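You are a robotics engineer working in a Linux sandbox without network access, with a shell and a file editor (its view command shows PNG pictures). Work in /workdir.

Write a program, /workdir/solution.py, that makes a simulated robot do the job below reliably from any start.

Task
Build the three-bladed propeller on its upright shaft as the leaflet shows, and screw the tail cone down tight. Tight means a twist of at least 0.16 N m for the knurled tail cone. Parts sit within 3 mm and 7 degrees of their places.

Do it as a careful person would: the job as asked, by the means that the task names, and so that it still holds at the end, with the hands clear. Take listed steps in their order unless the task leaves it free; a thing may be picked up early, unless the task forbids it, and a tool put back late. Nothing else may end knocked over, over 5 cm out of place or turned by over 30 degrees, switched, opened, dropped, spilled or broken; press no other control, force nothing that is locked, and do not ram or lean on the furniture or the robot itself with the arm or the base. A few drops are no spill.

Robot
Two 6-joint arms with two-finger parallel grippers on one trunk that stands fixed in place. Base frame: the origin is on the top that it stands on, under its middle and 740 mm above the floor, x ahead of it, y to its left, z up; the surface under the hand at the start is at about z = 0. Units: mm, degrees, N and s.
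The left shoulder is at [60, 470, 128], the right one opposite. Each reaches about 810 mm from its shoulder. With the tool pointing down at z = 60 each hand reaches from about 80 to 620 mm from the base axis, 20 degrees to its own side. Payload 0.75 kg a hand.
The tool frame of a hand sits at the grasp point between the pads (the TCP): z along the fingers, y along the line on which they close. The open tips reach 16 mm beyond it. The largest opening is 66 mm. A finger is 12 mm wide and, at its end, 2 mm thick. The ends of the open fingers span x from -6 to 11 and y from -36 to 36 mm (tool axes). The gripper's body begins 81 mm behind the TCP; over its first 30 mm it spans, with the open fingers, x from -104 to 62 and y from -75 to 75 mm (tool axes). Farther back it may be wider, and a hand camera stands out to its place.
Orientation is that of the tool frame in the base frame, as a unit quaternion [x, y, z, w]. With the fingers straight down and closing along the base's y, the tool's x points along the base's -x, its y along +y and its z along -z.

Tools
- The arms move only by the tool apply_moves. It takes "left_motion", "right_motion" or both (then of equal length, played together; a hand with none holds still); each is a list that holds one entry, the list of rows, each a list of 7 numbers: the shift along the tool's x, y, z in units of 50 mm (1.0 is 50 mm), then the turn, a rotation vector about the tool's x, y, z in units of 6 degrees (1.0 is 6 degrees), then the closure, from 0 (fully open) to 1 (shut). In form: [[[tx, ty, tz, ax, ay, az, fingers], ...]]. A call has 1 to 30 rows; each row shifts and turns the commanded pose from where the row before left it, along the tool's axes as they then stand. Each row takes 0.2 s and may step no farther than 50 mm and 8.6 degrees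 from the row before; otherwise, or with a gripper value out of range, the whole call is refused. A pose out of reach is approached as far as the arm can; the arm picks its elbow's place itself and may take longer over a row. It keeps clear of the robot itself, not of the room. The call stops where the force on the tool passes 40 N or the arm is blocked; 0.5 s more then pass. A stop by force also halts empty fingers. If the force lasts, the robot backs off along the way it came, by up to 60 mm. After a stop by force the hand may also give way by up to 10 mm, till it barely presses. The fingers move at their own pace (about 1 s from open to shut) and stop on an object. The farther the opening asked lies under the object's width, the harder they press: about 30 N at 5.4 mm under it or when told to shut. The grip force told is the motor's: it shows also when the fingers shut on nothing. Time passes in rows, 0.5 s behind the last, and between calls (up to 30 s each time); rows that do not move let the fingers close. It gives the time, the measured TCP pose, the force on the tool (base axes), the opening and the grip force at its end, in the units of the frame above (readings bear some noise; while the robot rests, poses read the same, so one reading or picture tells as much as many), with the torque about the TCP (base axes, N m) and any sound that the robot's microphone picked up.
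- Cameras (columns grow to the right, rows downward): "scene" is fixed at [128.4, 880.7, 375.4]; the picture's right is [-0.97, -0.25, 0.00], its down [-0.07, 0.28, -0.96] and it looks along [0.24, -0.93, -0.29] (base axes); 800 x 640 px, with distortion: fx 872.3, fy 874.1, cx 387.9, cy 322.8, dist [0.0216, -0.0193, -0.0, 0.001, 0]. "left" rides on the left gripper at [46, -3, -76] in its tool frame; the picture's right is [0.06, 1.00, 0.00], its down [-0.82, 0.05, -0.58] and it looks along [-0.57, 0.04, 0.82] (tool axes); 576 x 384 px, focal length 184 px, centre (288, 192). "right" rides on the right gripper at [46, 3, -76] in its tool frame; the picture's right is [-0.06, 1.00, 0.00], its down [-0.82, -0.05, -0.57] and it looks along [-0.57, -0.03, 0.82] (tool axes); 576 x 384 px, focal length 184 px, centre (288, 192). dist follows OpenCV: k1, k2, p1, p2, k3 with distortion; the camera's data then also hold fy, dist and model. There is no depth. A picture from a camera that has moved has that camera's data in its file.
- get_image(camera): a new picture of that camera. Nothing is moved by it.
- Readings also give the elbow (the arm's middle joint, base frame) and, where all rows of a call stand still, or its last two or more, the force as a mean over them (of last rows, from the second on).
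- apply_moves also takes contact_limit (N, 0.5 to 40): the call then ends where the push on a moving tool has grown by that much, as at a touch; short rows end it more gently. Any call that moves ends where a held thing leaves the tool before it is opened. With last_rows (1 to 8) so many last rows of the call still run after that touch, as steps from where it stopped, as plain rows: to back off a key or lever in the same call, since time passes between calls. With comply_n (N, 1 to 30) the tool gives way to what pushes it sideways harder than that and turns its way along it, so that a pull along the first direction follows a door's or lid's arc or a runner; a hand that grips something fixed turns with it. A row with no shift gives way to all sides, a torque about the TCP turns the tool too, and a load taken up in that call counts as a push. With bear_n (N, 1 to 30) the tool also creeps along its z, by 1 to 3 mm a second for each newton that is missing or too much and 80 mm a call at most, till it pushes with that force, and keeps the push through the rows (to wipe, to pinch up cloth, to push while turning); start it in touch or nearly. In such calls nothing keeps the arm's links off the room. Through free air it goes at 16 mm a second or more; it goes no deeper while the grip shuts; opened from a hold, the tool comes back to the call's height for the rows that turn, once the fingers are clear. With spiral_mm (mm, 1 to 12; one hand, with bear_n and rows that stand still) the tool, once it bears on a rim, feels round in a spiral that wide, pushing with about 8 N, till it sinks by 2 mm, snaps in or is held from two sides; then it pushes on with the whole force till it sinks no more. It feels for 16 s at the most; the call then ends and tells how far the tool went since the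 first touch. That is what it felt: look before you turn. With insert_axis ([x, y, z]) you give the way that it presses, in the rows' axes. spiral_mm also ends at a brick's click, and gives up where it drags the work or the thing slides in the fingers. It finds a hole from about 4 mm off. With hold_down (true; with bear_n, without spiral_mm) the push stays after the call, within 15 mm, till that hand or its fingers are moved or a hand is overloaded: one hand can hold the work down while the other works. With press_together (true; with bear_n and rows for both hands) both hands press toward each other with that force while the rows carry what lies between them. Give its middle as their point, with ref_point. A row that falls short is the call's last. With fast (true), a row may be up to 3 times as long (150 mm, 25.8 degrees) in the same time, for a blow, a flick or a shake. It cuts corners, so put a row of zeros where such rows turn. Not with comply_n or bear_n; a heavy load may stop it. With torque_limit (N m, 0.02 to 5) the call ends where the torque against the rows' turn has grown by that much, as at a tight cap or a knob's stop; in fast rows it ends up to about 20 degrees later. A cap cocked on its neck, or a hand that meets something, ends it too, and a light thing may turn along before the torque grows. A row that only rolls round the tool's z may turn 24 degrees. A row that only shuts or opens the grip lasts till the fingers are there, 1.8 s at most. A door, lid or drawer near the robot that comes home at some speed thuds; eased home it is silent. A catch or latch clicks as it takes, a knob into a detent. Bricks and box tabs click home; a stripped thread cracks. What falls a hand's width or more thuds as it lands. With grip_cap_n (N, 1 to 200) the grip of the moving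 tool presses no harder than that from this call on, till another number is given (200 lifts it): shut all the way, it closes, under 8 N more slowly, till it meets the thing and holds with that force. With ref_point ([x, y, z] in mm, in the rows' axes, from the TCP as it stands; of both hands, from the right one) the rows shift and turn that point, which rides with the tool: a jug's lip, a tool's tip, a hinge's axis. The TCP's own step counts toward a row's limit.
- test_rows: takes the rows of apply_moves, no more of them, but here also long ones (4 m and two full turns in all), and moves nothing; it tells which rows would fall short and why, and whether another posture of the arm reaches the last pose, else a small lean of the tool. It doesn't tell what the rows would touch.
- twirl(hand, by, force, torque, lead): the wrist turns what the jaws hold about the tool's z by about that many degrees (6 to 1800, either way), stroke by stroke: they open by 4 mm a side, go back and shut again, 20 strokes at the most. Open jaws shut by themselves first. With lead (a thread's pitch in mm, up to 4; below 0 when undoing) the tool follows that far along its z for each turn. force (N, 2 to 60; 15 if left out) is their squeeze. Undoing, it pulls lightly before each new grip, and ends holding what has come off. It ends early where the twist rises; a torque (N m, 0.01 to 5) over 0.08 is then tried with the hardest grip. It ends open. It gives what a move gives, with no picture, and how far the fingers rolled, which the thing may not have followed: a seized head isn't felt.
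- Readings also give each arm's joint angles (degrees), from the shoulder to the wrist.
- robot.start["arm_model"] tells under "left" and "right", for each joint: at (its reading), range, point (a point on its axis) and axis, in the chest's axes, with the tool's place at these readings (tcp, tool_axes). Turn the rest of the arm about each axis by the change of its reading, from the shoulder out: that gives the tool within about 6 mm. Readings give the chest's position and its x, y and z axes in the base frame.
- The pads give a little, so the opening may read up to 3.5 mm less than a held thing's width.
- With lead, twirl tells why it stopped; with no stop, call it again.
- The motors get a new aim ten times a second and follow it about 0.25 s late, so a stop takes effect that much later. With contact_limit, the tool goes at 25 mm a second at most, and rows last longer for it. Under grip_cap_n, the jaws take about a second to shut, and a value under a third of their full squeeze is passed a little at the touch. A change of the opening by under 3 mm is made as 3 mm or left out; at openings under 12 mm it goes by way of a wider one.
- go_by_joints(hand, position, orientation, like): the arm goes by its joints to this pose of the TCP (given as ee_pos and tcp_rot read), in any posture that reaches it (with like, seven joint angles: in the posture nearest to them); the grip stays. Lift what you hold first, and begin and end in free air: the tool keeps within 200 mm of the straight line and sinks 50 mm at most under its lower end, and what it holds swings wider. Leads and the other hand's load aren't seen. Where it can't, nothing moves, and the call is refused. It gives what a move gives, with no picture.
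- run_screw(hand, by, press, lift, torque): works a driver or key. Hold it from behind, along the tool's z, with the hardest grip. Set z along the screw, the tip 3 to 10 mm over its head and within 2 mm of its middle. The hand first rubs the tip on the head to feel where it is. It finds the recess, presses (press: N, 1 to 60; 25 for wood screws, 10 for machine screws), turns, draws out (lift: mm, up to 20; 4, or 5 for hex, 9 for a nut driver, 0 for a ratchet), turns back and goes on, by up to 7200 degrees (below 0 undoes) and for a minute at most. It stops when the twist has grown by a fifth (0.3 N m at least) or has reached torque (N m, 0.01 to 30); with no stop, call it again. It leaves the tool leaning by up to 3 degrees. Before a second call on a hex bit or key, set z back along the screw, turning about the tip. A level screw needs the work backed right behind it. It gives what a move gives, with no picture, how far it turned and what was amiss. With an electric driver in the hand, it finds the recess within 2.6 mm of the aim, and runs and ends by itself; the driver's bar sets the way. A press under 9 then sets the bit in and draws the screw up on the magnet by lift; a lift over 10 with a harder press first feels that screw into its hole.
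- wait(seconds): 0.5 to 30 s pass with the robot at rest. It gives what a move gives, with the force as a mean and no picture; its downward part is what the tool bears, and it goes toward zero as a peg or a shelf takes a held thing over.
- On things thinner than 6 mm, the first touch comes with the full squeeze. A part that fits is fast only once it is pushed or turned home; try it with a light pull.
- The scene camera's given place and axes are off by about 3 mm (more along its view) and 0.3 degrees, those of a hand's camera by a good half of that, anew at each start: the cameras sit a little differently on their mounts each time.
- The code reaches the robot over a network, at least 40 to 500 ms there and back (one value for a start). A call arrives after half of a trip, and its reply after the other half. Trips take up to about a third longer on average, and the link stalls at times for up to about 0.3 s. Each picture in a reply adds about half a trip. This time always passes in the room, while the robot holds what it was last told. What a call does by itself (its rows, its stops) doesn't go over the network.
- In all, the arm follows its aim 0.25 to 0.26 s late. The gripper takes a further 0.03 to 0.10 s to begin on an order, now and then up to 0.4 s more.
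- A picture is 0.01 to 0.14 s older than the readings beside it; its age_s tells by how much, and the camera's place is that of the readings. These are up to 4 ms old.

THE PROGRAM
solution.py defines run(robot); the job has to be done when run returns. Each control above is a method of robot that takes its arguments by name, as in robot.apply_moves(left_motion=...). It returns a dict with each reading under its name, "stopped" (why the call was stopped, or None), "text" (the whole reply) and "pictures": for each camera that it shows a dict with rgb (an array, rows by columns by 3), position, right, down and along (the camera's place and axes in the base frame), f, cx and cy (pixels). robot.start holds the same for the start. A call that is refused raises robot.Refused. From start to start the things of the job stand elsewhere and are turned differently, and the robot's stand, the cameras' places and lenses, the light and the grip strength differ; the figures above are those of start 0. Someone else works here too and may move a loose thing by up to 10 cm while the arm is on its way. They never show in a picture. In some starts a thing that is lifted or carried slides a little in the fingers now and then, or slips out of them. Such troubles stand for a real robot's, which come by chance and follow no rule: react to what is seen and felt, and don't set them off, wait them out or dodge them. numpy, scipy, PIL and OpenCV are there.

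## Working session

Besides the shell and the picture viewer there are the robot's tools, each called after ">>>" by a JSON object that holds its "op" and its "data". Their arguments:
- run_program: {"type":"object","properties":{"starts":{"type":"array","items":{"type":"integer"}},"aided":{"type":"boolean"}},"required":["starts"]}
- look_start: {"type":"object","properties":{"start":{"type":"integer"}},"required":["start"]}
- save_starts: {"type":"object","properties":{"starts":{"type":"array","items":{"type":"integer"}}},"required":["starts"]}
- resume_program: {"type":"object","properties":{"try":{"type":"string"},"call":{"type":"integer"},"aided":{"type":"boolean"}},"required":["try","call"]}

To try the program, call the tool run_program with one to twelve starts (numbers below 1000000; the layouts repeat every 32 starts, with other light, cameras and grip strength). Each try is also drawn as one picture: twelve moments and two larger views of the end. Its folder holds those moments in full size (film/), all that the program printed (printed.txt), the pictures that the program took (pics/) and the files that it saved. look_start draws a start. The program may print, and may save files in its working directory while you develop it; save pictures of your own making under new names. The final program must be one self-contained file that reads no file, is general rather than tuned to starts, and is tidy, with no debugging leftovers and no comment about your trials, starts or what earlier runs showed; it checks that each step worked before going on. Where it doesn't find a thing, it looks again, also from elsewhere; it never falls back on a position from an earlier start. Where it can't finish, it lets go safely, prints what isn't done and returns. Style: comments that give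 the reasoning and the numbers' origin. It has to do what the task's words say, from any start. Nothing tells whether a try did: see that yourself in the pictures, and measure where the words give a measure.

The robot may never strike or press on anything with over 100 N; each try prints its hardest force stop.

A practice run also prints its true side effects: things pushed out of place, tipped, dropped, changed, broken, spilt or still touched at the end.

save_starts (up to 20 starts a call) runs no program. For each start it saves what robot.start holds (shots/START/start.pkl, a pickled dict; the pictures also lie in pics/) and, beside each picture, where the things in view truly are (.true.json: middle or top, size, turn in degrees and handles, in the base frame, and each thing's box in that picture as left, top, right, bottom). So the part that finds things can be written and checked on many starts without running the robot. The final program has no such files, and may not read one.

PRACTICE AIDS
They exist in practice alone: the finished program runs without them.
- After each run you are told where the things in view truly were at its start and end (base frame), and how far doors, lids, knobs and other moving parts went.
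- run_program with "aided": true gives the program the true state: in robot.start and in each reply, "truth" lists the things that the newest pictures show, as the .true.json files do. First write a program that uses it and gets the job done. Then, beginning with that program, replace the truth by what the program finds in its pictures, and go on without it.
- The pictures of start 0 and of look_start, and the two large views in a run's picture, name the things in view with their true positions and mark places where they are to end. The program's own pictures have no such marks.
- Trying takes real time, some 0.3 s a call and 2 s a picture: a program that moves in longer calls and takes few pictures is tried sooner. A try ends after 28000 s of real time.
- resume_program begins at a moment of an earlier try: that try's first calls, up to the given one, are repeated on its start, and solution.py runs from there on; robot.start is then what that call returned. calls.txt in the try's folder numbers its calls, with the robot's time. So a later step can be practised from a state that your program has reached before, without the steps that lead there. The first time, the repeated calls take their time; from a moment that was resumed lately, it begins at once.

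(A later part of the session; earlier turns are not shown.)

```bash
cd /workdir && cat src/b_vision.py src/d_bench.py
```

```text
# ------------------------------------------------------------------------------ vision

def camera_pose(picture):
    axes = np.array([picture['right'], picture['down'], picture['along']], float).T
    return frame(Rotation.from_matrix(axes).as_matrix(), picture['position'])


def sample(image, at):
    """The image at an (n, 2) or (n, m, 2) array of pixel positions; 0 outside it."""
    at = np.asarray(at, np.float32)
    values = cv2.remap(image, at.reshape(len(at), -1, 2), None, cv2.INTER_LINEAR)
    return values.reshape(at.shape[:-1] + image.shape[2:])


class View:
    """A hand camera's picture with its pose, its edges and its colour classes."""

    def __init__(self, picture, pose, gain):
        self.pose = pose
        self.focal = picture['f']
        self.centre = np.array([picture['cx'], picture['cy']]) - .5
        self.raw = picture['rgb'][:330]  # lower rows show only the gripper
        image = cv2.GaussianBlur(self.raw * np.float32(gain), (0, 0), .7)
        red, green, blue = cv2.split(image)
        self.light = image.mean(2)
        self.level = cv2.GaussianBlur(self.light, (0, 0), 3) + 30
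        # Brass on wood differs more in colour than in brightness.
        channels = cv2.merge([.6 * self.light, red - blue, 1.5 * (red - green)])
        self.dx = cv2.Sobel(channels, -1, 1, 0) / 8
        self.dy = cv2.Sobel(channels, -1, 0, 1) / 8
        self.redness = np.log((red + 8) / (green + 8))
        self.blueness = np.log((blue + 8) / (green + 8))
        self.free = np.pad(np.ones(np.subtract(self.light.shape, 6), np.uint8), 3)
        self._classes = {}

    def colour(self, name):
        """How surely each pixel has this colour, from 0 to 1.

        With the wood balanced to (redness, blueness) = (0.17, -0.3), brass is near
        (0.33, -0.73), the table (-0.16, -0.13), and steel and paper (0.04, -0.06).
        """
        if name not in self._classes:
            r, b, light, get = self.redness, self.blueness, self.light, self.colour
            self._classes[name] = np.float32({
                'blue': lambda: ramp(b - r, .3, .6),
                'green': lambda: ramp(r, 0, -.08) * ramp(b, .12, .03) * ramp(light, 25, 45),
                'wood': lambda: ramp(r, .02, .1),
                'black': lambda: ramp(light, 105, 75) * ramp(abs(b - r), .6, .4),
                'brass': lambda: ramp(b, -.38, -.5) * ramp(b + r, -.12, -.25),
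                'red': lambda: ramp(r, .4, .6) * ramp(b + r, .1, .3),
                'steel': lambda: (ramp(b, -.2, -.12) * ramp(r, -.07, -.02) * ramp(r, .2, .12)
                                  * ramp(b - r, .15, .05) * ramp(light, 60, 85)),
                'glare': lambda: ramp(self.raw[..., 1].astype(float), 225, 245),
                'not blue': lambda: 1 - get('blue'),
                'not black': lambda: 1 - get('black'),
            }[name]())
        return self._classes[name]

    def evidence(self, kind):
        """Per pixel, from -1 (not a part of this kind) to 1; glare and holes say nothing."""
        own = self.colour(COLOURS[kind])
        against = (1 - self.colour('glare')) * ramp(self.light, 25, 50)
        if COLOURS[kind] == 'steel':  # it mirrors the wood and the table
            against = against * (.3 + .7 * np.maximum(self.colour('brass'), self.colour('blue')))
        elif COLOURS[kind] == 'brass':  # sheen and dowels look grey
            against = against * (1 - self.colour('steel'))
        return np.float32((own - (1 - own) * against) * self.free)

    def grain(self):
        """Per pixel, the edges' direction as cosine and sine of twice its angle."""
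        xx, yy, xy = ((a * b).sum(2) for a, b in ((self.dx, self.dx), (self.dy, self.dy),
                                                  (self.dx, self.dy)))
        scale = self.free / (xx + yy + (.025 * self.level) ** 2)
        return cv2.GaussianBlur(cv2.merge([(yy - xx) * scale, -2 * xy * scale]), (0, 0), 1.2)

    @property
    def eye(self):
        return self.pose[:3, 3]

    def depth(self, points):
        return (points - self.eye) @ self.pose[:3, 2]

    def project(self, points):
        local = (points - self.eye) @ self.pose[:3, :3]
        return self.centre + self.focal * local[..., :2] / np.maximum(local[..., 2:], 1)

    def on_level(self, pixels, z):
        """Where the pixels' rays meet the level z."""
        flat = (np.asarray(pixels, float) - self.centre) / self.focal
        rays = flat @ self.pose[:3, :2].T + self.pose[:3, 2]
        return self.eye + rays * (z - self.eye[2]) / np.minimum(rays[..., 2:], -1e-3)

    def shows(self, points):
        return (sample(self.free, self.project(points)) > 0) & (self.depth(points) > 15)

    def silhouette(self, solids, pose, corner=(0, 0), size=None):
        mask = np.zeros(size or self.free.shape, np.uint8)
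        for solid in solids:
            points = carry(pose, solid)
            if self.depth(points).min() > 1:
                pixels = np.int32((self.project(points) - corner) * 8)
                cv2.fillConvexPoly(mask, cv2.convexHull(pixels), 1, shift=3)
        return mask

    def cover(self, solids, pose, margin=2):
        """Leaves the pixels behind these solids out of all further matching."""
        kernel = np.ones((2 * margin + 1,) * 2, np.uint8)
        self.free = self.free & (1 - cv2.dilate(self.silhouette(solids, pose), kernel))


class Target:
    """A shape that is expected in a view. sides names the colours inside and outside
    its outline, where only the outline is to be matched; blockers may hide it."""

    def __init__(self, view, shape, pose, sides=None, blockers=()):
        self.view, self.shape, self.pose, self.sides = view, shape, pose, sides
        self.blockers = blockers

    def probe(self, pose, reach):
        """Looks across each edge sample, reach pixels to either side, for picture edges."""
        view, shape = self.view, self.shape
        index = shape.edges(carry(invert(pose), view.eye), self.sides is not None)
        points = carry(pose, shape.point[index])
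        shown = view.shows(points) if len(index) else np.zeros(0, bool)
        for other, other_pose in self.blockers:
            back = invert(other_pose)
            shown[shown] = ~other.hides(carry(back, points[shown]), carry(back, view.eye))
        if not shown.any():
            return None
        index, points = index[shown], points[shown]
        local, pixels = carry(invert(view.pose), points), view.project(points)
        along = view.project(points + .1 * shape.tangent[index] @ pose[:3, :3].T) - pixels
        span = length(along) + 1e-9
        along /= span[:, None]
        across = along[:, ::-1] * (-1, 1)
        # pull: pixels across the edge for each mm that the sample moves.
        pull = np.c_[across, -(across * local[:, :2]).sum(1) / local[:, 2]]
        pull = pull * view.focal / local[:, 2:] @ view.pose[:3, :3].T
        outward = (shape.face_a[index] + shape.face_b[index]) @ pose[:3, :3].T
        sign = np.where((pull * outward).sum(1) < 0, -1, 1)[:, None]
        across, along, pull = (across * sign)[:, None], along[:, None], pull * sign
        steps = np.arange(-reach - .5, reach + .6, .5)
        line = pixels[:, None] + steps[:, None] * across
        level = sample(view.level, pixels)[:, None]
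        dx, dy = sample(view.dx, line), sample(view.dy, line)
        slope = length(dx * across[..., :1] + dy * across[..., 1:]) / level
        askew = length(dx * along[..., :1] + dy * along[..., 1:]) / level
        before, peak, after = slope[:, :-2], slope[:, 1:-1], slope[:, 2:]
        top = (peak >= before) & (peak > after)
        bend = np.minimum(before - 2 * peak + after, -1e-9)
        offset = steps[1:-1] + np.where(top, .25 * (before - after) / bend, 0)
        # A step of 2.5 % a pixel is about what grain and shading give by themselves.
        s = np.maximum(peak - 1.5 * askew[:, 1:-1], 0)
        strength = top * s * s / (s * s + .025 ** 2) * (.5 + np.minimum(s, .3) / .3)
        for name, side in zip(self.sides or (), (-2, 2)):
            strength = strength * sample(view.colour(name), line[:, 1:-1] + side * across)
        weight = shape.weight[index] * np.minimum(1, 10 * span * local[:, 2] / view.focal)
        return points, pull, weight, offset, strength


def fit(targets, about, prior, blurs=(4, 2.5, 1.5, 1, .7)):
    """Finds the one step about a point that lays all targets on the pictures' edges.

    Each edge sample is drawn to the picture edges near it, within a blur (pixels) that
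    narrows in turn. prior is the step's covariance. Returns the step, the share of the
    edges that found a match, and the information that the pictures gave.
    """
    step, stiffness = np.zeros(6), np.linalg.inv(prior)
    for blur in blurs:
        probes = [t.probe(nudge(t.pose, step, about), np.ceil(2.2 * blur)) for t in targets]
        if not any(probes):
            return step, 0., np.zeros((6, 6))
        points, pull, weight, offset, strength = map(np.concatenate,
                                                     zip(*filter(None, probes)))
        jacobian = np.c_[pull, np.cross(points - about - step[:3], pull) * DEG]
        change = np.zeros(6)
        for _ in range(4):
            miss = offset - (jacobian @ change)[:, None]
            match = strength * np.exp(-miss * miss / (2 * blur * blur))
            total = match.sum(1)
            found = weight * total / (total + .15)
            weighted = jacobian.T * found / (2 * blur) ** 2
            information = weighted @ jacobian
            force = weighted @ ((match * miss).sum(1) / (total + 1e-9))
            change += np.linalg.solve(information + stiffness,
                                      force - stiffness @ (step + change))
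        turned = Rotation.from_rotvec(change[3:] * DEG) * Rotation.from_rotvec(step[3:] * DEG)
        step = np.r_[step[:3] + change[:3], turned.as_rotvec() / DEG]
    return step, found.sum() / weight.sum(), information


def refine(views, kind, pose, prior, blurs=(4, 2.5, 1.5, 1, .7), blockers=()):
    """A part's pose after fitting it to the views, and the share of its edges matched."""
    shape = SHAPES[kind]
    about = carry(pose, shape.middle)
    targets = [Target(view, shape, pose, blockers=blockers) for view in views]
    step, share, _ = fit(targets, about, prior, blurs)
    return nudge(pose, step, about), share


def overlap(views, kind, pose):
    """How well the part's silhouette agrees with the colours in and just around it."""
    agree = total = 1e-9
    for view in views:
        inside = view.silhouette(SHAPES[kind].solids, pose) & view.free
        if inside.any():
            width = int(np.sqrt(inside.sum()) / 5) + 1
            around = cv2.dilate(inside, np.ones((2 * width + 1,) * 2, np.uint8)) > inside
            evidence = view.evidence(kind)
            agree += evidence[inside > 0].sum() - np.maximum(evidence[around], 0).sum()
            total += inside.sum()
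    return agree / total if total > 1 else 0.


# The tilts in which the turned parts come to rest, free or leaning on an edge, each with
# the lead in score that it needs to be believed.
HALF_TILTS = {0: 0, 22: 0, 158: .15, 180: .1}
TILTS = {'bearing': {0: 0, 28: 0, 103: 0, 180: .05}, 'washer': {0: 0, 22: 0},
         'dowelled half': HALF_TILTS, 'toothed half': HALF_TILTS,
         'cone': {0: 0, 90: .05, 107: 0}}
# Scores under these mean that the part is not there; an empty place gives less than 0.
CONVINCING = {kind: .55 for kind in SHAPES} | {'cone': .3}
UP = np.array([0, 0, 1.])


def attitudes(kind):
    """Families of rough ways in which a part may lie, some 15 to 30 degrees apart."""
    if kind == 'vane':
        return [turn(2, np.arange(0, 360, 15)) @ turn(1, pitch) @ turn(0, roll)
                for pitch, roll in ((9, -16), (5, 5), (0, -48), (22, -10), (-15, -25),
                                    (0, 55), (0, 95))]
    return [turn(2, np.arange(0, 360, 15 if 45 < tilt < 135 else 30 if tilt % 180 else 360))
            @ turn(1, tilt) for tilt in TILTS[kind]]


def merit(views, kind, pose, share, let_down):
    """A pose's score: near 1 for a brass part that is there, 0.5 to 0.9 for the cone."""
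    tilt = angle_between(pose[:3, 2], UP)
    oddity = min((lead + .15 * ramp(abs(tilt - usual), 5, 25)
                  for usual, lead in TILTS.get(kind, {}).items()), default=0)
    afloat = abs(pose[2, 3] - let_down(kind, pose)[2, 3])
    return share + .5 * overlap(views, kind, pose) - oddity - .2 * ramp(afloat, 2, 12)


def stencil(view, shape, pose, centre, half):
    """The shape's silhouette and the direction of its edges, to be laid over a view's
    evidence and grain. An edge counts as much as a strip of colour 9 mm wide."""
    image = np.zeros((2 * half + 1, 2 * half + 1, 3), np.float32)
    image[..., 0] = view.silhouette(shape.solids, pose, centre - half, image.shape[:2])
    index = shape.edges(carry(invert(pose), view.eye), False)
    pixels = view.project(carry(pose, shape.point[index]))
    along = view.project(carry(pose, shape.point[index] + shape.tangent[index])) - pixels
    twice = 2 * np.arctan2(along[:, 1], along[:, 0])
    weight = 9 * shape.weight[index] * length(along) * view.focal / view.depth(pose[:3, 3])
    x, y = np.int32(pixels - centre + half + .5).clip(0, 2 * half).T
    np.add.at(image[..., 1:], (y, x), weight[:, None] * np.c_[np.cos(twice), np.sin(twice)])
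    return image


def recognise(views, kind, spot, let_down, reach=22):
    """The best score and pose for a part of this kind within reach of a spot.

    Stencils of all attitudes are slid over the first view, and let_down rests each pose
    on what lies under it. The best few are then fitted to the edges in all views.
    """
    shape, view = SHAPES[kind], views[0]
    scale = view.focal / view.depth(spot)
    half = int(1.5 * scale * length(shape.hull - shape.middle).max()) + 2
    slack = int(reach * scale)
    centre = view.project(spot).round()
    scene = np.pad(np.dstack([view.evidence(kind), view.grain()]), ((400,), (400,), (0,)))
    scene = cv2.getRectSubPix(scene, (2 * (half + slack) + 1,) * 2, tuple(centre + 400))

    def guess(attitude):
        pose = let_down(kind, shift(*spot - carry(attitude, shape.middle)) @ attitude)
        middle = carry(pose, shape.middle)
        match = cv2.matchTemplate(scene, stencil(view, shape, pose, view.project(middle), half),
                                  cv2.TM_CCORR)
        _, score, _, at = cv2.minMaxLoc(match)
        for _ in range(2):
            step = view.on_level(centre + at - slack, middle[2]) - middle
            pose = let_down(kind, shift(*step) @ pose)
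            middle = carry(pose, shape.middle)
        return score, pose

    def best(count, results):
        return sorted(results, key=lambda result: -result[0])[:count]

    def fitted(pose, blurs):
        prior = spread(4, 4, 1.5, 5, 5, 12) if kind == 'cone' else spread(4, 4, 3, 12, 12, 12)
        pose, share = refine(views, kind, pose, prior, blurs)
        return merit(views, kind, pose, share, let_down), pose

    # The cone's outline is too faint for its stencil alone to tell which way it points.
    guesses = [g for family in attitudes(kind)
               for g in best(12 if kind == 'cone' else 3, map(guess, family))]
    results = []
    for _, pose in best(3, (fitted(pose, (3, 2, 1.3)) for _, pose in best(24 if kind == 'cone' else 9, guesses))):
        if 'half' in kind:  # a silhouette doesn't tell where the channels point
            pose = best(1, (fitted(pose @ turn(2, spin), (2, 1.3))
                            for spin in range(0, 120, 15)))[0][1]
        results.append(fitted(pose, (2, 1.3, 1, .7)))
    return best(1, results)[0]


def find_in_hand(view, kind, anchor, grip_point, blockers):
    """The pose of a pinched part in tool axes, the share of its edges matched, and the
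    anchor for the next time. Fits start from that, lest their small errors add up.

    Between the pads the part can slide along x and z and pivot about y. All of that is
    tried against the picture's grain; the anchor moves only for a clearly better match.
    """
    shape, grain = SHAPES[kind], view.grain()
    pads = carry(anchor, grip_point)
    slides = np.stack(np.mgrid[-8:8.1:.8, :1, -8:12.1:1.], -1).reshape(-1, 3)
    guesses = []
    for pivot in range(-60, 61, 6):
        turned = nudge(anchor, np.array([0, 0, 0, 0, pivot, 0.]), pads)
        index = shape.edges(carry(invert(turned), view.eye), False)
        points = carry(turned, shape.point[index])
        along = (view.project(carry(turned, shape.point[index] + shape.tangent[index]))
                 - view.project(points))
        twice = 2 * np.arctan2(along[:, 1], along[:, 0])
        weight = shape.weight[index] * length(along)
        found = sample(grain, view.project(points + slides[:, None]))
        scores = (found * np.c_[np.cos(twice), np.sin(twice)]).sum(-1) @ weight / weight.sum()
        guesses.append((scores.max(), shift(*slides[scores.argmax()]) @ turned))
    results = []
    for guess in [anchor] + [guess for _, guess in sorted(guesses, key=lambda g: -g[0])[:6]]:
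        pose, share = refine([view], kind, guess, spread(1, .4, .8, 2, 2.5, 2),
                             (2.5, 1.5, 1, .7), blockers)
        step = gap(anchor, pose, grip_point)
        doubt = .03 + .05 * ramp(length(step[:3]), 2, 8) + .2 * ramp(length(step[3:]), 5, 40)
        score = share + .3 * overlap([view], kind, pose)
        if guess is anchor:
            results.append((score, pose, share, anchor))
        else:
            results.append((score - doubt, pose, share,
                            nudge(anchor, step * (1, 0, 1, 0, 1, 0), pads)))
    return max(results, key=lambda result: result[0])[1:]


# ---------------------------------------------------------------------- the work place

class Part:
    def __init__(self, kind, pose, score=0.):
        self.kind, self.pose, self.score = kind, pose, score
        self.fitted = False  # on the shaft or a dowel
        self.home = False  # seen to sit there as it should
        self.in_hand = None  # its pose in the tool's axes while it is held
        self.anchor = None  # the same, as it was when taken or after its last slide
        self.mishaps = []  # the arm and its pose at each pick that failed

    @property
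    def shape(self):
        return SHAPES[self.kind]

    @property
    def middle(self):
        return carry(self.pose, self.shape.middle)


def rim(xs, ys, heights):
    corners = box(xs, ys, (0,))[[0, 1, 3, 2]]
    line = np.vstack([np.linspace(a, b, int(length(b - a) / 4))
                      for a, b in zip(corners, np.roll(corners, 1, 0))])
    return np.vstack([line + (0, 0, z) for z in heights])


BOARD_EDGE = rim(BOARD_X, BOARD_Y, (BOARD_TOP,))
FIXTURE_POINTS = np.vstack([rim(*[(-BLOCK_HALF, BLOCK_HALF)] * 2, (BLOCK_TOP, 25)),
                            STEELWORK.skin(), STANDS.skin(3)])
# The trunk and the pedestals of the arms, as far out as test_rows keeps a hand from them.
ROBOT_POINTS = np.vstack([
    lathe([(60, 10), (60, 30), (60, 50), (50, 70), (45, 90), (40, 110), (30, 140)], 40),
    *(lathe([(118, 10), (118, 35), (112, 60), (100, 85), (82, 105), (70, 130), (70, 170)],
            48, at[:2]) for at in SHOULDERS.values())])
HAND_PLANES = np.array([np.resize(planes_of(solid), (12, 4))
                        for solid in (*finger_solids(0), *BODY)])
SILL = 592  # from the board's middle, as it is first found, to the window sill on the right


class Bench:
    """What is known of the table: the board, the leaflet and the parts."""

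    def __init__(self):
        # Until they are seen: where they would be most in the way.
        self.board, self.sill = shift(300, 80), 80 - SILL
        self.leaflet = np.array([0, 460.])  # its foot is at x = slope * y + offset
        self.parts = []

    @property
    def stack(self):
        return [part for part in self.parts if part.fitted]

    def ground(self, points, inset=0, stands=False):
        """The height of what is fixed under each point."""
        x, y, _ = np.moveaxis(carry(invert(self.board), points), -1, 0)
        tops = [(BOARD_TOP, np.maximum(abs(x - np.mean(BOARD_X)) - np.ptp(BOARD_X) / 2,
                                       abs(y) - BOARD_Y[1])),
                (BLOCK_TOP, np.maximum(abs(x), abs(y)) - BLOCK_HALF)]
        if stands:
            tops += [(24, np.maximum(abs(x - px) - 11, abs(y - py) - 9)) for px, py in PEGS]
            tops += [(18, np.hypot(x - RING[0], y - RING[1]) - 18),
                     (20, np.hypot(x - WASHER_POST[0], y - WASHER_POST[1]) - 8)]
        return np.max([top * (outside < -inset) for top, outside in tops], 0)

    def before_leaflet(self, points):
        """The distance of each point in front of the leaflet's face."""
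        x, y, z = np.moveaxis(points, -1, 0)
        return (np.polyval(self.leaflet, y) + z * LEAFLET_RUN / LEAFLET_TOP - x) * .89

    def let_down(self, kind, pose):
        """The pose lowered or raised till the part touches what is under it."""
        points = carry(pose, SKINS[kind][::3])
        return shift(z=(self.ground(points, 1.5, True) - points[:, 2]).max()) @ pose

    def obstacles(self, but=(), rims=True):
        """Points on everything that stands up from the flat tops."""
        return np.vstack([carry(self.board, FIXTURE_POINTS), ROBOT_POINTS,
                          *[carry(self.board, BOARD_EDGE)] * rims,
                          *(carry(p.pose, SKINS[p.kind]) for p in self.parts
                            if p not in but and p.in_hand is None)])

    def headroom(self, poses, half):
        """The hand's clearance from the flat tops and the leaflet. A fingertip that
        grazes a top does no harm on an arm this soft, so that counts 3 mm more."""
        corners = carry(poses, np.vstack([*both(finger_solids(half)), *BODY]))
        return np.minimum(corners[..., 2] - self.ground(corners) + 3,
                          self.before_leaflet(corners) - 2).min(-1)

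    @staticmethod
    def elbowroom(pose, half, points):
        """The hand's clearance from these points, up to 30 mm."""
        local = carry(invert(pose), points)
        local[:, 1] = abs(local[:, 1])
        local = local[(local[:, 2] < 46) & (local[:, 1] < 110) & (abs(local[:, 0] + 30) < 130)]
        planes = HAND_PLANES.copy()
        planes[:2, :, 3] -= planes[:2, :, 1] * half
        return (planes[..., :3] @ local.T + planes[..., 3:]).max(1).min(initial=30)

    def room(self, poses, half, points):
        return np.minimum(self.headroom(poses, half),
                          [self.elbowroom(pose, half, points) for pose in poses])

    def strain(self, arm, joints):
        """A cost that grows toward the ends of the joints' ranges; infinite beyond them."""
        waist, shoulder, elbow, twist, pitch, roll = np.moveaxis(joints, -1, 0)
        base = SHOULDERS[arm.side]
        # A nearly straight elbow loses its hold on the reach, a straight wrist on the roll.
        cost = (ramp(elbow, 45, 24) ** 2 * 6 + ramp(elbow, 140, 165) ** 2 * 6
                + ramp(pitch, 108, 122) ** 2 * 4 + ramp(pitch, 35, 15) ** 2 * 4
                + ramp(abs(roll), 150, 169) ** 2 * 4 + (twist / 70) ** 2)
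        valid = ((24 < elbow) & (elbow < 165) & (15 < pitch) & (pitch < 122)
                 & (abs(roll) < 169) & (abs(twist) < 110) & (shoulder < 65))
        valid &= (length((joints[..., None, :] - arm.barred) / (10, 10, 6, 20, 15, 40)) > 1).all(-1)
        # The robot refuses to bring the forearm within some 100 mm of its trunk.
        reach = length((links(arm.side, joints)[3, ..., :3, 3] - base)[..., :2])
        way = np.stack([np.cos(waist * DEG), np.sin(waist * DEG)], -1)
        nearest = np.clip(-way @ base[:2], 0, reach)
        valid &= length(base[:2] + way * nearest[..., None]) > 110
        if arm.side == 'right':  # leaning back swings the upper arm's top toward the sill
            lean = UPPER_ARM[2] * np.sin(shoulder * DEG) - 25
            valid &= base[1] + lean * np.sin(waist * DEG) - 40 * np.cos(waist * DEG) > self.sill
        return np.where(valid, cost, np.inf)

    def landmarks(self, view):
        """The fixed shapes to be sought in a view; the two plainest come first."""
        block = [(BLOCK, self.board)]
        return [Target(view, BOARD, self.board, ('wood', 'green'), block),
                Target(view, BLOCK, self.board, ('blue', 'not blue'), [(STEELWORK, self.board)]),
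                Target(view, STEELWORK, self.board, ('not blue', 'blue')),
                Target(view, STANDS, self.board, None, block),
                Target(view, BOARD_RIM, self.board, None, block)]

    def find_board(self, views):
        """Places the board by the block, the one blue square of its size on the table."""
        grid = np.stack(np.mgrid[60:560:4, -400:400:4, BLOCK_TOP:BLOCK_TOP + 1], -1)[:, :, 0]
        blue = cv2.blur(mosaic(views, 'blue', grid), (28, 28))
        found = blue.max() > .35  # the propeller hides up to half of it
        if found:
            self.board = shift(*grid[blue > blue.max() - .02].mean(0)[:2])
        return found

    def follow_board(self, views):
        """Finds the board's place and heading anew, and shifts what is on it along."""
        before = self.board
        riders = [part for part in self.parts if self.ground(part.middle) > 0]
        if not self.find_board(views):
            raise Trouble('the blue block is not to be seen')
        rough = self.board

        def fitted(heading):
            self.board = rough @ turn(2, heading)
            step, share, _ = fit([t for view in views for t in self.landmarks(view)[:2]],
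                                 rough[:3, 3], spread(10, 10, .01, .01, .01, 5),
                                 (9, 6, 4, 2.5, 1.5, 1))
            return share, nudge(self.board, step)

        self.board = best_of(map(fitted, range(-30, 31, 10)))[1]
        for part in riders:
            part.pose = self.board @ invert(before) @ part.pose

    def stray_area(self, view):
        """The area (square mm) that tells that the board has been moved: blue beside the
        block, and the green table where the board should be."""
        grid = np.stack(np.mgrid[-200:201:4, -268:269:4, :1], -1).reshape(-1, 3)
        beside = 1 - cv2.dilate(view.silhouette(BLOCK.solids, self.board), np.ones((13, 13)))
        area = 0
        for colour, z in (('blue', BLOCK_TOP), ('green', BOARD_TOP)):
            points = carry(self.board, grid + (0, 0, z))
            rays = view.eye - points
            plain = view.shows(points) & (length(rays) < np.minimum(350, 2.4 * rays[:, 2]))
            if colour == 'green':
                plain &= self.ground(points, 10) > 0
            area += 16 * (sample(view.colour(colour) * beside, view.project(points))[plain] > .8).sum()
        return area

    def find_leaflet(self, views):
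        """Fits a line to the foot of the leaflet, where white paper begins."""
        x, y = self.board[:2, 3]
        grid = np.stack(np.mgrid[x + 155:x + 300:2, y - 280:y + 340:10, 0:1], -1)[:, :, 0]
        paper = cv2.blur(mosaic(views, 'steel', grid), (1, 7)) > .5
        foot = grid[paper.argmax(0), np.arange(paper.shape[1])][paper.sum(0) > 12]
        if len(foot) > 10:
            slopes = np.tan(np.arange(-12, 12.1, .5) * DEG)
            offsets = foot[:, 0] - np.outer(slopes, foot[:, 1])
            middles = np.median(offsets, 1)
            best = np.minimum(abs(offsets - middles[:, None]), 5).sum(1).argmin()
            self.leaflet = np.array([slopes[best], middles[best] - 1])

    def cover_leaflet(self, view):
        """Masks the leaflet, whose drawings have the parts' colours."""
        pixels = np.stack(np.meshgrid(*map(np.arange, view.free.shape[::-1])), -1)
        view.free &= self.before_leaflet(view.on_level(pixels, 0)) > 0


def mosaic(views, colour, grid):
    """A colour's share at each point of a level grid, as a mean over the views."""
    total, weight = 0, 1e-6
    for view in views:
        pixels, depth = view.project(grid), view.depth(grid)
        share = sample(view.free, pixels) * (depth > 50) * (300 / length(grid - view.eye)) ** 4
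        total, weight = total + share * sample(view.colour(colour), pixels), weight + share
    return np.float32(total / weight)
```

```bash
cd /workdir && cat src/d_plan.py src/e_job.py
```

```text
# ---------------------------------------------------------------------------- planning

class Grips:
    """The ways to hold one kind of part, as tool poses in its axes.

    The fingertips reach one of the depths beyond the point at height z on the part's
    axis; the shallower ones hold less well. The hand spins about that axis, tilts about
    the closing line and may come from another side. half is half the width held. A part
    that the pads straighten as they shut can be approached askew by one of the slants.
    """

    def __init__(self, half, z, depths, spins, tilts, symmetries, sides=(0,), slants=(0,),
                 axis=TIP_MIDDLE):
        ways = list(itertools.product(depths, spins, tilts, sides))
        self.half, self.point, self.symmetries = half, (0, 0, z), symmetries
        self.poses = np.array([shift(z=z) @ turn(0, side) @ turn(2, spin) @ turn(1, tilt) @ DOWN
                               @ shift(-TIP_MIDDLE if tilt else -axis, 0, depth - TIP)
                               for depth, spin, tilt, side in ways])
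        self.costs = np.array([.8 * (depths[0] - depth) for depth, *_ in ways])
        self.approaches = np.concatenate([symmetries @ turn(0, slant) for slant in slants])
        self.approach_costs = np.repeat((np.array(slants) / 11) ** 2, len(symmetries))


ROUND, THIRDS = turn(2, np.arange(0, 360, 10)), turn(2, (0, 120, 240))
GRIPS = {
    'bearing': Grips(10.9, 18, (7, 3), (0,), range(-110, 111, 10), ROUND),
    'washer': Grips(16, 2, (6.5, 4, 1.5), (0,), range(-40, 41, 10), ROUND),
    'dowelled half': Grips(26, 7, (4.5,), range(0, 120, 10), range(-30, 31, 10), THIRDS),
    # Deeper fingers would land on the hub beside the root. From the side, the root can
    # only be taken to a better place.
    'vane': Grips(8, 0, (1.4, -2.2), (0, 180), range(-30, 31, 10), turn(0, (0, 180)),
                  sides=(0, 90), slants=(0, -12, 12, -24, 24)),
    # The fingers have to come down between the blades.
    'toothed half': Grips(26, 10, (6,), (2, 62), range(-30, 31, 10), THIRDS),
    # The cone is screwed on about the tool's z, so its axis has to lie there.
    'cone': Grips(16, 8.5, (6, 2.5), (0,), range(-130, 131, 10), ROUND, axis=.5),
}
# How parts rest on a flat top when they don't stand.
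LYING = {'vane': turn(1, 9) @ turn(0, -16), 'bearing': turn(1, 103), 'cone': turn(1, 106)}
SPARE, NARROW = 6.5, 3  # the gap between an open finger and the part; where room is short
BACK_OFF = 45  # the hand pauses this far before a part, which its camera then sees well
DETOUR = 5  # the cost of setting a part down and taking it anew


def tightness(room):
    """The cost of having only this much room (mm) around the hand. The soft arm gives way
    to what it brushes, so that is left as a last resort."""
    return np.where(room > -2, 6 * ramp(room, 8, 1) ** 2 + 24 * ramp(room, 1, -2), np.inf)


def opening(bench, kind, pose, points):
    """The cost of getting the fingers round a part between these points, and the gap
    that they should leave on either side of it."""
    options = []
    for spare, cost in ((SPARE, 0), (NARROW, 2)):
        if not options or options[0][0] > cost:
            room = bench.elbowroom(pose, GRIPS[kind].half + spare, points)
            options.append((cost + tightness(room), spare))
    return min(options)


def rate(bench, arm, part, places, grips=None, rise=0, extras=0, seated=False):
    """For each grip, the least cost of holding the part at one of the places, and that
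    place. rise is how far the part has to come down to it; without, it is picked there."""
    ways = GRIPS[part.kind]
    grips = ways.poses if grips is None else grips
    poses = places[None] @ grips[:, None]
    lean = angle_between(poses[..., :3, 2], -UP)
    costs = np.where(lean < 62, (lean / 33) ** 2 + extras, np.inf)
    some = poses[np.isfinite(costs)]
    joints = arm.joints_at(some)
    away = arm.joints_at(shift(z=rise) @ some if rise else some @ shift(z=-BACK_OFF))
    strain = np.maximum(bench.strain(arm, joints), bench.strain(arm, away))
    strain[abs(joints - away).max(-1) > 40] = np.inf  # the wrist would flip on the way
    winding = abs(joints[:, 5] - arm.joints[5]) / 400  # tips the scales between equals
    costs[np.isfinite(costs)] += (strain + winding
                                  + tightness(bench.headroom(some, ways.half + SPARE)))
    points = bench.obstacles(but=[part, *(bench.stack if seated else ())])
    points = points[length(points - places[0, :3, 3]) < 260]
    best, chosen = np.full(len(grips), np.inf), np.zeros(len(grips), int)
    for i, row in enumerate(costs):
        for j in np.argsort(row):
            if row[j] >= best[i]:
                break
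            cost = row[j] + opening(bench, part.kind, poses[i, j], points)[0]
            if cost < best[i]:
                best[i], chosen[i] = cost, j
    return best, places[chosen]


def rate_seats(bench, arm, part, seats, grips=None):
    ways = GRIPS[part.kind]
    places = np.concatenate([seat @ ways.symmetries for seat in seats])
    rise = SHAFT_TOP + 12 - seats[0][2, 3]
    costs, places = rate(bench, arm, part, places, grips, rise, seated=True)
    if part.kind == 'cone':
        grips = ways.poses if grips is None else grips
        costs[angle_between(grips[:, :3, 2], -UP) > 9] = np.inf
    return costs, places


def rate_rest(bench, arm, part, rest, grips=None):
    """Rates setting the part down at a resting pose. Let go within 25 degrees of
    upright, the cone and the bearing right themselves: they topple only beyond 48. A
    vane that is let go on the edge of its blade falls flat."""
    symmetries = GRIPS[part.kind].symmetries
    axis, leans = 1, (0,)
    if part.kind in ('cone', 'bearing') and rest[2, 2] > .99:
        leans = (0, -8, 8, -16, 16, -24, 24)
    elif part.kind == 'vane':
        axis, leans = 0, (0, -20, 20, -40)
    places = np.concatenate([shift(z=16 * abs(np.sin(lean * DEG))) @ rest @ symmetries
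                             @ turn(axis, lean) for lean in leans])
    extras = np.repeat((np.array(leans) / 14) ** 2, len(symmetries))
    return rate(bench, arm, part, places, grips, 40, extras)


def free_spots(bench, part):
    """Two free spots that both arms reach, and one that is handy for each arm. Near the
    block they are best, as the camera finds its landmarks there."""
    grid = np.stack(np.mgrid[110:480:10, -300:301:10, 0:1], -1).reshape(-1, 3).astype(float)
    radius = 50 if part.kind == 'vane' else 32
    under = bench.ground(grid[:, None] + lathe([(radius, 0)], 12))
    room = np.minimum(KDTree(bench.obstacles([part], rims=False)[:, :2]).query(grid[:, :2])[0],
                      bench.before_leaflet(grid) - 60) - radius
    room[(np.ptp(under, axis=1) > 0) | (under[:, 0] > BOARD_TOP) | (room < 4)
         | (abs(grid[:, 1] - bench.board[1, 3]) > BOARD_Y[1])] = -np.inf
    reaches = [length((grid - at)[:, :2]) for at in SHOULDERS.values()]
    shared = np.maximum(np.max(reaches, 0) - 520, 0)
    remote = np.maximum(length(grid - bench.board[:3, 3]) - 140, 0)
    spots = []
    for stretch in (shared, shared, *(abs(reach - 430) for reach in reaches)):
        worth = np.minimum(room, 35) - stretch / 3 - remote / 4
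        if np.isfinite(worth.max()):
            spots.append(grid[worth.argmax()])
            room[length(grid - spots[-1]) < 60] = -np.inf
    if not spots:
        raise Trouble(f'there is no room to set the {part.kind} down')
    return spots


def resting_places(bench, part, attitudes=None):
    """Poses in which the part can be left; by default those in which it lies still."""
    if attitudes is None:
        attitudes = [np.eye(4)] * (part.kind != 'vane')
        if 'half' in part.kind:
            attitudes = turn(2, (0, 30, 60, 90))
        elif part.kind in LYING:
            attitudes += [turn(2, heading) @ LYING[part.kind] for heading in range(0, 360, 30)]
    return [bench.let_down(part.kind, shift(*spot - carry(A, part.shape.middle)) @ A)
            for spot in free_spots(bench, part) for A in attitudes]


class Plan:
    """An arm takes a part with a grip, which is the tool's pose in the part's axes."""

    def __init__(self, cost, arm, part, grip):
        self.cost, self.arm, self.part, self.grip = cost, arm, part, grip

    @property
    def goal(self):
        return self.part.pose @ self.grip


class Planner:
    """Finds the cheapest way of a part to a seat. Where no one grip does it all, the part
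    is handed to the other arm, turned or stood up by way of one or two rests."""

    def __init__(self, bench, arms, part, seats):
        self.bench, self.arms, self.part, self.seats = bench, arms, part, seats
        self.ways = GRIPS[part.kind]
        self.seating = np.array([rate_seats(bench, arm, part, seats)[0] for arm in arms])

    def picking(self, pose):
        """Per arm and grip: the cost of picking the part up, and the tool's pose for it."""
        costs, places = zip(*(rate(self.bench, arm, self.part, pose @ self.ways.approaches,
                                   extras=self.ways.approach_costs) for arm in self.arms))
        return np.array(costs) + self.ways.costs, np.array(places) @ self.ways.poses

    def detours(self):
        """The rests, the cost from each on, and per rest, arm and grip the cost by way of it."""
        rests = resting_places(self.bench, self.part)
        picks = np.array([self.picking(rest)[0] for rest in rests])
        puts = DETOUR + np.array([[rate_rest(self.bench, arm, self.part, rest)[0]
                                   for arm in self.arms] for rest in rests])
        onward = (picks + self.seating).min((1, 2))
        onward = np.minimum(onward, (picks + (puts + onward[:, None, None]).min(0)).min((1, 2)))
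        return rests, onward, puts + onward[:, None, None]

    def pick(self, arms):
        """The best way for one of these arms to take the part from where it lies."""
        first, goals = self.picking(self.part.pose)
        first[[arm not in arms for arm in self.arms]] = np.inf
        for arm, goal in self.part.mishaps:  # a way like one that has failed costs more
            which = self.arms.index(arm)
            apart = length(goals[which, :, :3, 1:3] - goal[:3, 1:3]).sum(1)
            first[which] += 4 * np.exp(-(apart / .4) ** 2)
        totals = first + self.seating
        if totals.min() > DETOUR + 2 and np.isfinite(first.min()):
            totals = np.minimum(totals, first + self.detours[2].min(0))
        which, grip = np.unravel_index(totals.argmin(), totals.shape)
        return Plan(totals.min(), self.arms[which], self.part,
                    invert(self.part.pose) @ goals[which, grip])

    def allowed_pick(self, arm):
        """The arm's best way that the robot allows, or None."""
        for _ in range(12):
            plan = self.pick([arm])
            if not np.isfinite(plan.cost):
                break
            if arm.allowed(plan.goal):
                return plan
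        return None

    def rest(self, arm):
        """Where the arm should leave the part that it holds; None if it can seat it."""
        grip = invert(self.part.in_hand)[None]
        seating = rate_seats(self.bench, arm, self.part, self.seats, grip)[0][0]
        if seating < DETOUR + 4:
            return None
        rests, onward, _ = self.detours
        costs = DETOUR + np.minimum(onward, 100) + [
            rate_rest(self.bench, arm, self.part, rest, grip)[0][0] for rest in rests]
        if seating <= costs.min() + 3 and np.isfinite(seating):
            return None
        if not np.isfinite(costs.min()):
            raise Trouble(f'no way to set the {self.part.kind} down')
        return rests[costs.argmin()]


# ------------------------------------------------------------------- moving and seeing

# Tool places (x, distance from the middle line, pitch) from which the camera covers the
# table in three strips; it sees little more than 30 degrees fore and aft.
SURVEY = np.array([(420, 270, -10), (420, 80, -10), (330, 70, 0), (250, 60, 20),
                   (290, 220, 28), (360, 270, 5)])
# Added to those in turn while a part stays missing, to look behind things and farther out.
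OTHER_SURVEYS = ((0, 0, 0), (20, 70, 8), (-40, 25, 5), (30, 160, 0))
SURVEY_HEIGHT = 200
PARKED = (444, 402, 230)
STOCK = {'bearing': 1, 'washer': 1, 'dowelled half': 1, 'vane': 3, 'toothed half': 1,
         'cone': 1}  # in the leaflet's order


class Scout:
    """Moves the hands about the table and keeps track of what lies on it."""

    def __init__(self, robot):
        self.bench = Bench()
        self.arms = [Arm(robot, side) for side in SHOULDERS]
        self.disproved = []  # kinds and places at which a close look found nothing
        self.stray_limit = 1000  # square mm; see Bench.stray_area

    def travel(self, arm, joints):
        """Goes to these joint angles by the lowest arc that keeps clear of everything."""
        points = self.bench.obstacles()
        start, load, best = arm.joints, arm.load, None
        if load is not None:
            bounds = box(*zip(load.shape.hull.min(0), load.shape.hull.max(0)))
            load_planes = planes_of(carry(load.in_hand, bounds))
        for lift, fold in ((0, 0), (4, 0), (8, 0), (12, 3), (18, 6), (24, 12), (32, 20)):
            t = np.linspace(0, 1, 21)[:, None]
            arc = np.minimum(1, 5 * np.minimum(t, 1 - t)) * (0, -lift, fold, 0, 0, 0)
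            path = start + t * (joints - start) + arc
            poses = nudge(tool_pose(arm.side, path), arm.drift.error(path))
            room = self.bench.room(poses, arm.half, points)
            if load is not None:
                corners = carry(poses @ load.in_hand, load.shape.hull)
                room = np.minimum.reduce([
                    room, (corners[..., 2] - self.bench.ground(corners)).min(1),
                    self.bench.before_leaflet(corners).min(1),
                    [(carry(invert(T), points) @ load_planes[:, :3].T
                      + load_planes[:, 3]).max(1).min() for T in poses]])
            # The arm sags and lags by over a centimetre on its way, less near the ends.
            away = np.minimum(*(length(poses[:, :3, 3] - poses[end, :3, 3]) for end in (0, -1)))
            spare = (room - np.minimum(20, min(room[0], room[-1], 10) - 1 + away / 4)).min()
            if best is None or spare > best[0]:
                best = spare, path, poses
            if spare >= 0:
                break
        _, path, poses = best
        steps = np.array([gap(a, b) for a, b in zip(poses, poses[1:])])
        rows = np.r_[0, np.maximum(length(steps[:, :3]) / 30, length(steps[:, 3:]) / 7).cumsum()]
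        at = np.linspace(0, rows[-1], int(rows[-1]) + 2)[1:]
        arm.play = np.zeros(6)
        arm.drive(np.array([np.interp(at, rows, q) for q in path.T]).T)

    def go(self, arm, pose):
        self.travel(arm, arm.joints_at(pose))

    def park(self, arm):
        x, y, z = PARKED
        place = shift(x, y * np.sign(SHOULDERS[arm.side][1]), z)
        if length(arm.read[:3, 3] - place[:3, 3]) > 30:
            self.travel(arm, joints_for(arm.side, place @ DOWN))

    def make_way(self, arm):
        """Only one hand is over the table at a time."""
        for other in self.arms:
            if other is not arm:
                self.park(other)

    def sweep(self, arm, take, offset):
        """Takes pictures of the arm's half of the table."""
        pictures = []
        self.make_way(arm)
        if arm.load is None:
            arm.grip(WIDEST)
        for x, y, pitch in SURVEY + offset:
            place = shift(x, y * np.sign(SHOULDERS[arm.side][1]), SURVEY_HEIGHT)
            self.travel(arm, joints_for(arm.side, place @ DOWN @ turn(1, pitch)))
            pictures.append(take(arm))
        return pictures

    def first_survey(self):
        """Calibrates both cameras and finds the board, the leaflet and the parts."""
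        for offset in OTHER_SURVEYS:
            pictures = {arm: self.sweep(arm, Arm.picture, offset) for arm in self.arms}
            for arm in self.arms:
                arm.calibrate(pictures[arm])
            if self.bench.find_board([arm.view(p) for arm in self.arms for p in pictures[arm]]):
                break
        else:
            raise Trouble('the blue block is not to be seen')
        self.bench.sill = self.bench.board[1, 3] - SILL
        views = []
        for arm in self.arms:
            self.balance(arm, pictures[arm])
            own = [arm.view(p) for p in pictures[arm]]
            # The views nearest the block go first, while the drift is still unknown.
            for view in sorted(own, key=lambda v: length(v.eye - self.bench.board[:3, 3])):
                arm.locate(view, self.bench.landmarks(view))
            views += own
        self.bench.find_leaflet(views)
        for view in views:
            self.bench.cover_leaflet(view)
        self.take_stock(views)

    def balance(self, arm, pictures):
        """Sets the camera's colour balance by the board's wood."""
        grid = np.stack(np.mgrid[-80:130:6, -250:250:6, BOARD_TOP:BOARD_TOP + 1], -1)
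        points = carry(self.bench.board, grid.reshape(-1, 3))
        wood = []
        for view in map(arm.view, pictures):
            pixels = sample(view.raw, view.project(points))[view.shows(points)]
            wood.append(pixels[pixels.max(1) < 250] + 1.)
        wood = np.concatenate(wood)
        arm.gain = np.exp((.17, 0, -.3) - np.median(np.log(wood / wood[:, 1:2]), 0))

    def survey(self, number):
        """Finds the loose parts anew, from other places for each number."""
        offset = OTHER_SURVEYS[number % len(OTHER_SURVEYS)]
        arms = sorted(self.arms, key=lambda arm: abs(arm.read[1, 3]))  # the nearer one first
        self.take_stock([view for arm in arms for view in self.sweep(arm, self.look, offset)])

    def spots(self, views, colour):
        """Places where several square centimetres have a part's colour, largest first."""
        found = []
        for view in views:
            mask = np.uint8(view.colour(colour) > .5) & view.free
            if colour == 'brass':  # sheen would cut a blade in two
                mask = cv2.morphologyEx(mask, cv2.MORPH_CLOSE, np.ones((9, 9), np.uint8))
            mask = cv2.morphologyEx(mask, cv2.MORPH_OPEN, np.ones((4, 4), np.uint8))
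            _, _, stats, centres = cv2.connectedComponentsWithStats(mask)
            for pixels, centre in zip(stats[1:, cv2.CC_STAT_AREA], centres[1:]):
                spot = view.on_level(centre, self.bench.ground(view.on_level(centre, 20)) + 12)
                area = pixels * (view.depth(spot) / view.focal) ** 2
                on_robot = length((ROBOT_POINTS - spot)[:, :2]).min() < 20 or spot[0] < 50
                if (100 < area < 6000 and length(spot - view.eye) < 420 and not on_robot
                        and self.bench.before_leaflet(spot) > 0):
                    found.append((area, spot))
        spots = []
        for _, spot in sorted(found, key=lambda f: -f[0]):
            if all(length(spot - other) > 25 for other in spots):
                spots.append(spot)
        return spots

    def take_stock(self, views):
        """Tells the loose parts apart and shares the places out among them."""
        before, parts = self.bench.parts, self.bench.stack
        wanted = [k for k in STOCK if sum(p.kind == k for p in parts) < STOCK[k]]
        for view in views:
            view.cover(STEELWORK.solids, self.bench.board)
            for part in parts:
                view.cover(part.shape.solids, part.pose, 3)
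        guesses = []
        for colour in dict.fromkeys(COLOURS[kind] for kind in wanted):
            for spot in self.spots(views, colour)[:10]:
                around = spot + box((-25, 0, 25), (-25, 0, 25), (0,))
                near = sorted((v for v in views if v.shows(around).sum() > 3),
                              key=lambda v: length(spot - v.eye) / v.shows(around).mean() ** 2)
                for kind in wanted:
                    if near and COLOURS[kind] == colour:
                        score, pose = recognise(near[:3], kind, spot, self.bench.let_down)
                        guess = Part(kind, pose, score)
                        guess.score -= .2 * sum(k == kind and length(at - guess.middle) < 25
                                                for k, at in self.disproved)
                        guesses.append(guess)
        for guess in sorted(guesses, key=lambda g: -g.score):
            if (sum(p.kind == guess.kind for p in parts) < STOCK[guess.kind]
                    and guess.score > CONVINCING[guess.kind] - .2
                    and all(length(p.middle - guess.middle) > 26 for p in parts)):
                guess.mishaps = [mishap for p in before for mishap in p.mishaps
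                                 if p.kind == guess.kind and length(p.middle - guess.middle) < 25]
                parts.append(guess)
        self.bench.parts = parts

    def look(self, arm):
        """A picture that also corrects the hand's pose."""
        view = arm.view(arm.picture())
        free, tool = view.free, view.pose @ invert(arm.mount)
        for part in self.bench.parts:
            if part.in_hand is None or part is arm.load:
                view.cover(part.shape.solids,
                           part.pose if part.in_hand is None else tool @ part.in_hand, 3)
        self.bench.cover_leaflet(view)
        if self.bench.stray_area(view) > self.stray_limit:
            self.seek_board(arm)
            raise Trouble('the board is not where it was')
        arm.locate(view, self.bench.landmarks(view))
        view.free = free
        self.bench.cover_leaflet(view)
        return view

    def seek_board(self, arm):
        """Goes straight up, as the shaft may now be anywhere, and looks for the block."""
        before = self.bench.board
        if arm.pose[2, 3] < SURVEY_HEIGHT - 10:
            arm.line(shift(z=SURVEY_HEIGHT - arm.pose[2, 3]) @ arm.pose, 10)
        self.bench.follow_board([arm.view(p) for p in self.sweep(arm, Arm.picture, 0)])
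        if length(gap(before, self.bench.board)) < 5:  # something else has those colours
            self.stray_limit *= 2

    def rate_lookouts(self, arm, poses):
        room = self.bench.room(poses, arm.half, self.bench.obstacles())
        return self.bench.strain(arm, arm.joints_at(poses)) + tightness(room - 12)

    def look_around(self, arm, pose, count=1):
        """Views from the pose and from count places beside it. Those tell depth, and the
        lower ones look in at 40 degrees, from where the hub's teeth show."""
        offsets = ((75, 0, 5), (0, 100, -5), (0, -100, -5), (0, 70, -40), (0, -70, -40))
        asides = np.array([pose @ shift(*offset) for offset in offsets])
        costs = self.rate_lookouts(arm, asides) + (0, 0, 0, 5, 5)
        views = []
        for place in [asides[i] for i in costs.argsort()[:count] if costs[i] < np.inf] + [pose]:
            self.go(arm, place)
            views.insert(0, self.look(arm))
        return views

    def look_at(self, point, count):
        """Close views of a point, by the arm that gets there with the most ease."""
        ways = list(itertools.product(range(0, 360, 30), (0, 20, 40), (55, 90, 140)))
        poses = np.array([shift(*point) @ turn(2, heading) @ turn(1, -lean) @ DOWN
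                          @ shift(z=-distance) for heading, lean, distance in ways])
        costs = np.array([self.rate_lookouts(arm, poses)
                          + length(arm.joints_at(poses) - arm.joints) / 80
                          + length(arm.pose[:3, 3] - point) / 100 for arm in self.arms])
        costs += [lean / 30 + distance / 25 for _, lean, distance in ways]
        if not np.isfinite(costs.min()):
            raise Trouble('a part lies where no hand gets near it')
        which, way = np.unravel_index(costs.argmin(), costs.shape)
        self.make_way(self.arms[which])
        self.arms[which].grip(WIDEST)
        return self.look_around(self.arms[which], poses[way], count)

    def sight(self, part, views):
        """Measures anew how a loose part lies."""
        kind = part.kind

        def fitted(step):
            pose, share = refine(views, kind, shift(*step) @ part.pose, spread(2, 2, 2, 6, 6, 6))
            return merit(views, kind, pose, share, self.bench.let_down), pose

        # A cone that mirrors the table can escape the stencils.
        steps = (-8, 0, 8) if kind == 'cone' else (0,)
        score, pose = best_of([*map(fitted, box(steps, steps, (0,))),
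                               recognise(views, kind, part.middle, self.bench.let_down)])
        if score < CONVINCING[kind]:
            self.disproved.append((kind, part.middle))
            raise Trouble(f'the {kind} is not where it was')
        if kind == 'cone' and angle_between(pose[:3, 2], UP) < 10:
            # From above it barely shows, so it helps to know that it stands flat.
            pose, _ = refine(views, kind, self.bench.let_down(kind, shift(*pose[:3, 3])),
                             spread(2, 2, .3, .3, .3, .1))
        part.pose, part.score = pose, score

    def gauge(self, arm):
        """Measures how the held part sits in the fingers, where it may slide and pivot."""
        part, view = arm.load, self.look(arm)
        if arm.half < GRIPS[part.kind].half - 3:
            raise Trouble(f'the {part.kind} has slipped')
        pose, view.pose = view.pose, arm.mount
        blockers = [(STEELWORK, arm.mount @ invert(pose) @ self.bench.board)]
        part.in_hand, part.score, part.anchor = find_in_hand(
            view, part.kind, part.anchor, GRIPS[part.kind].point, blockers)
        view.pose = pose
        return view
```

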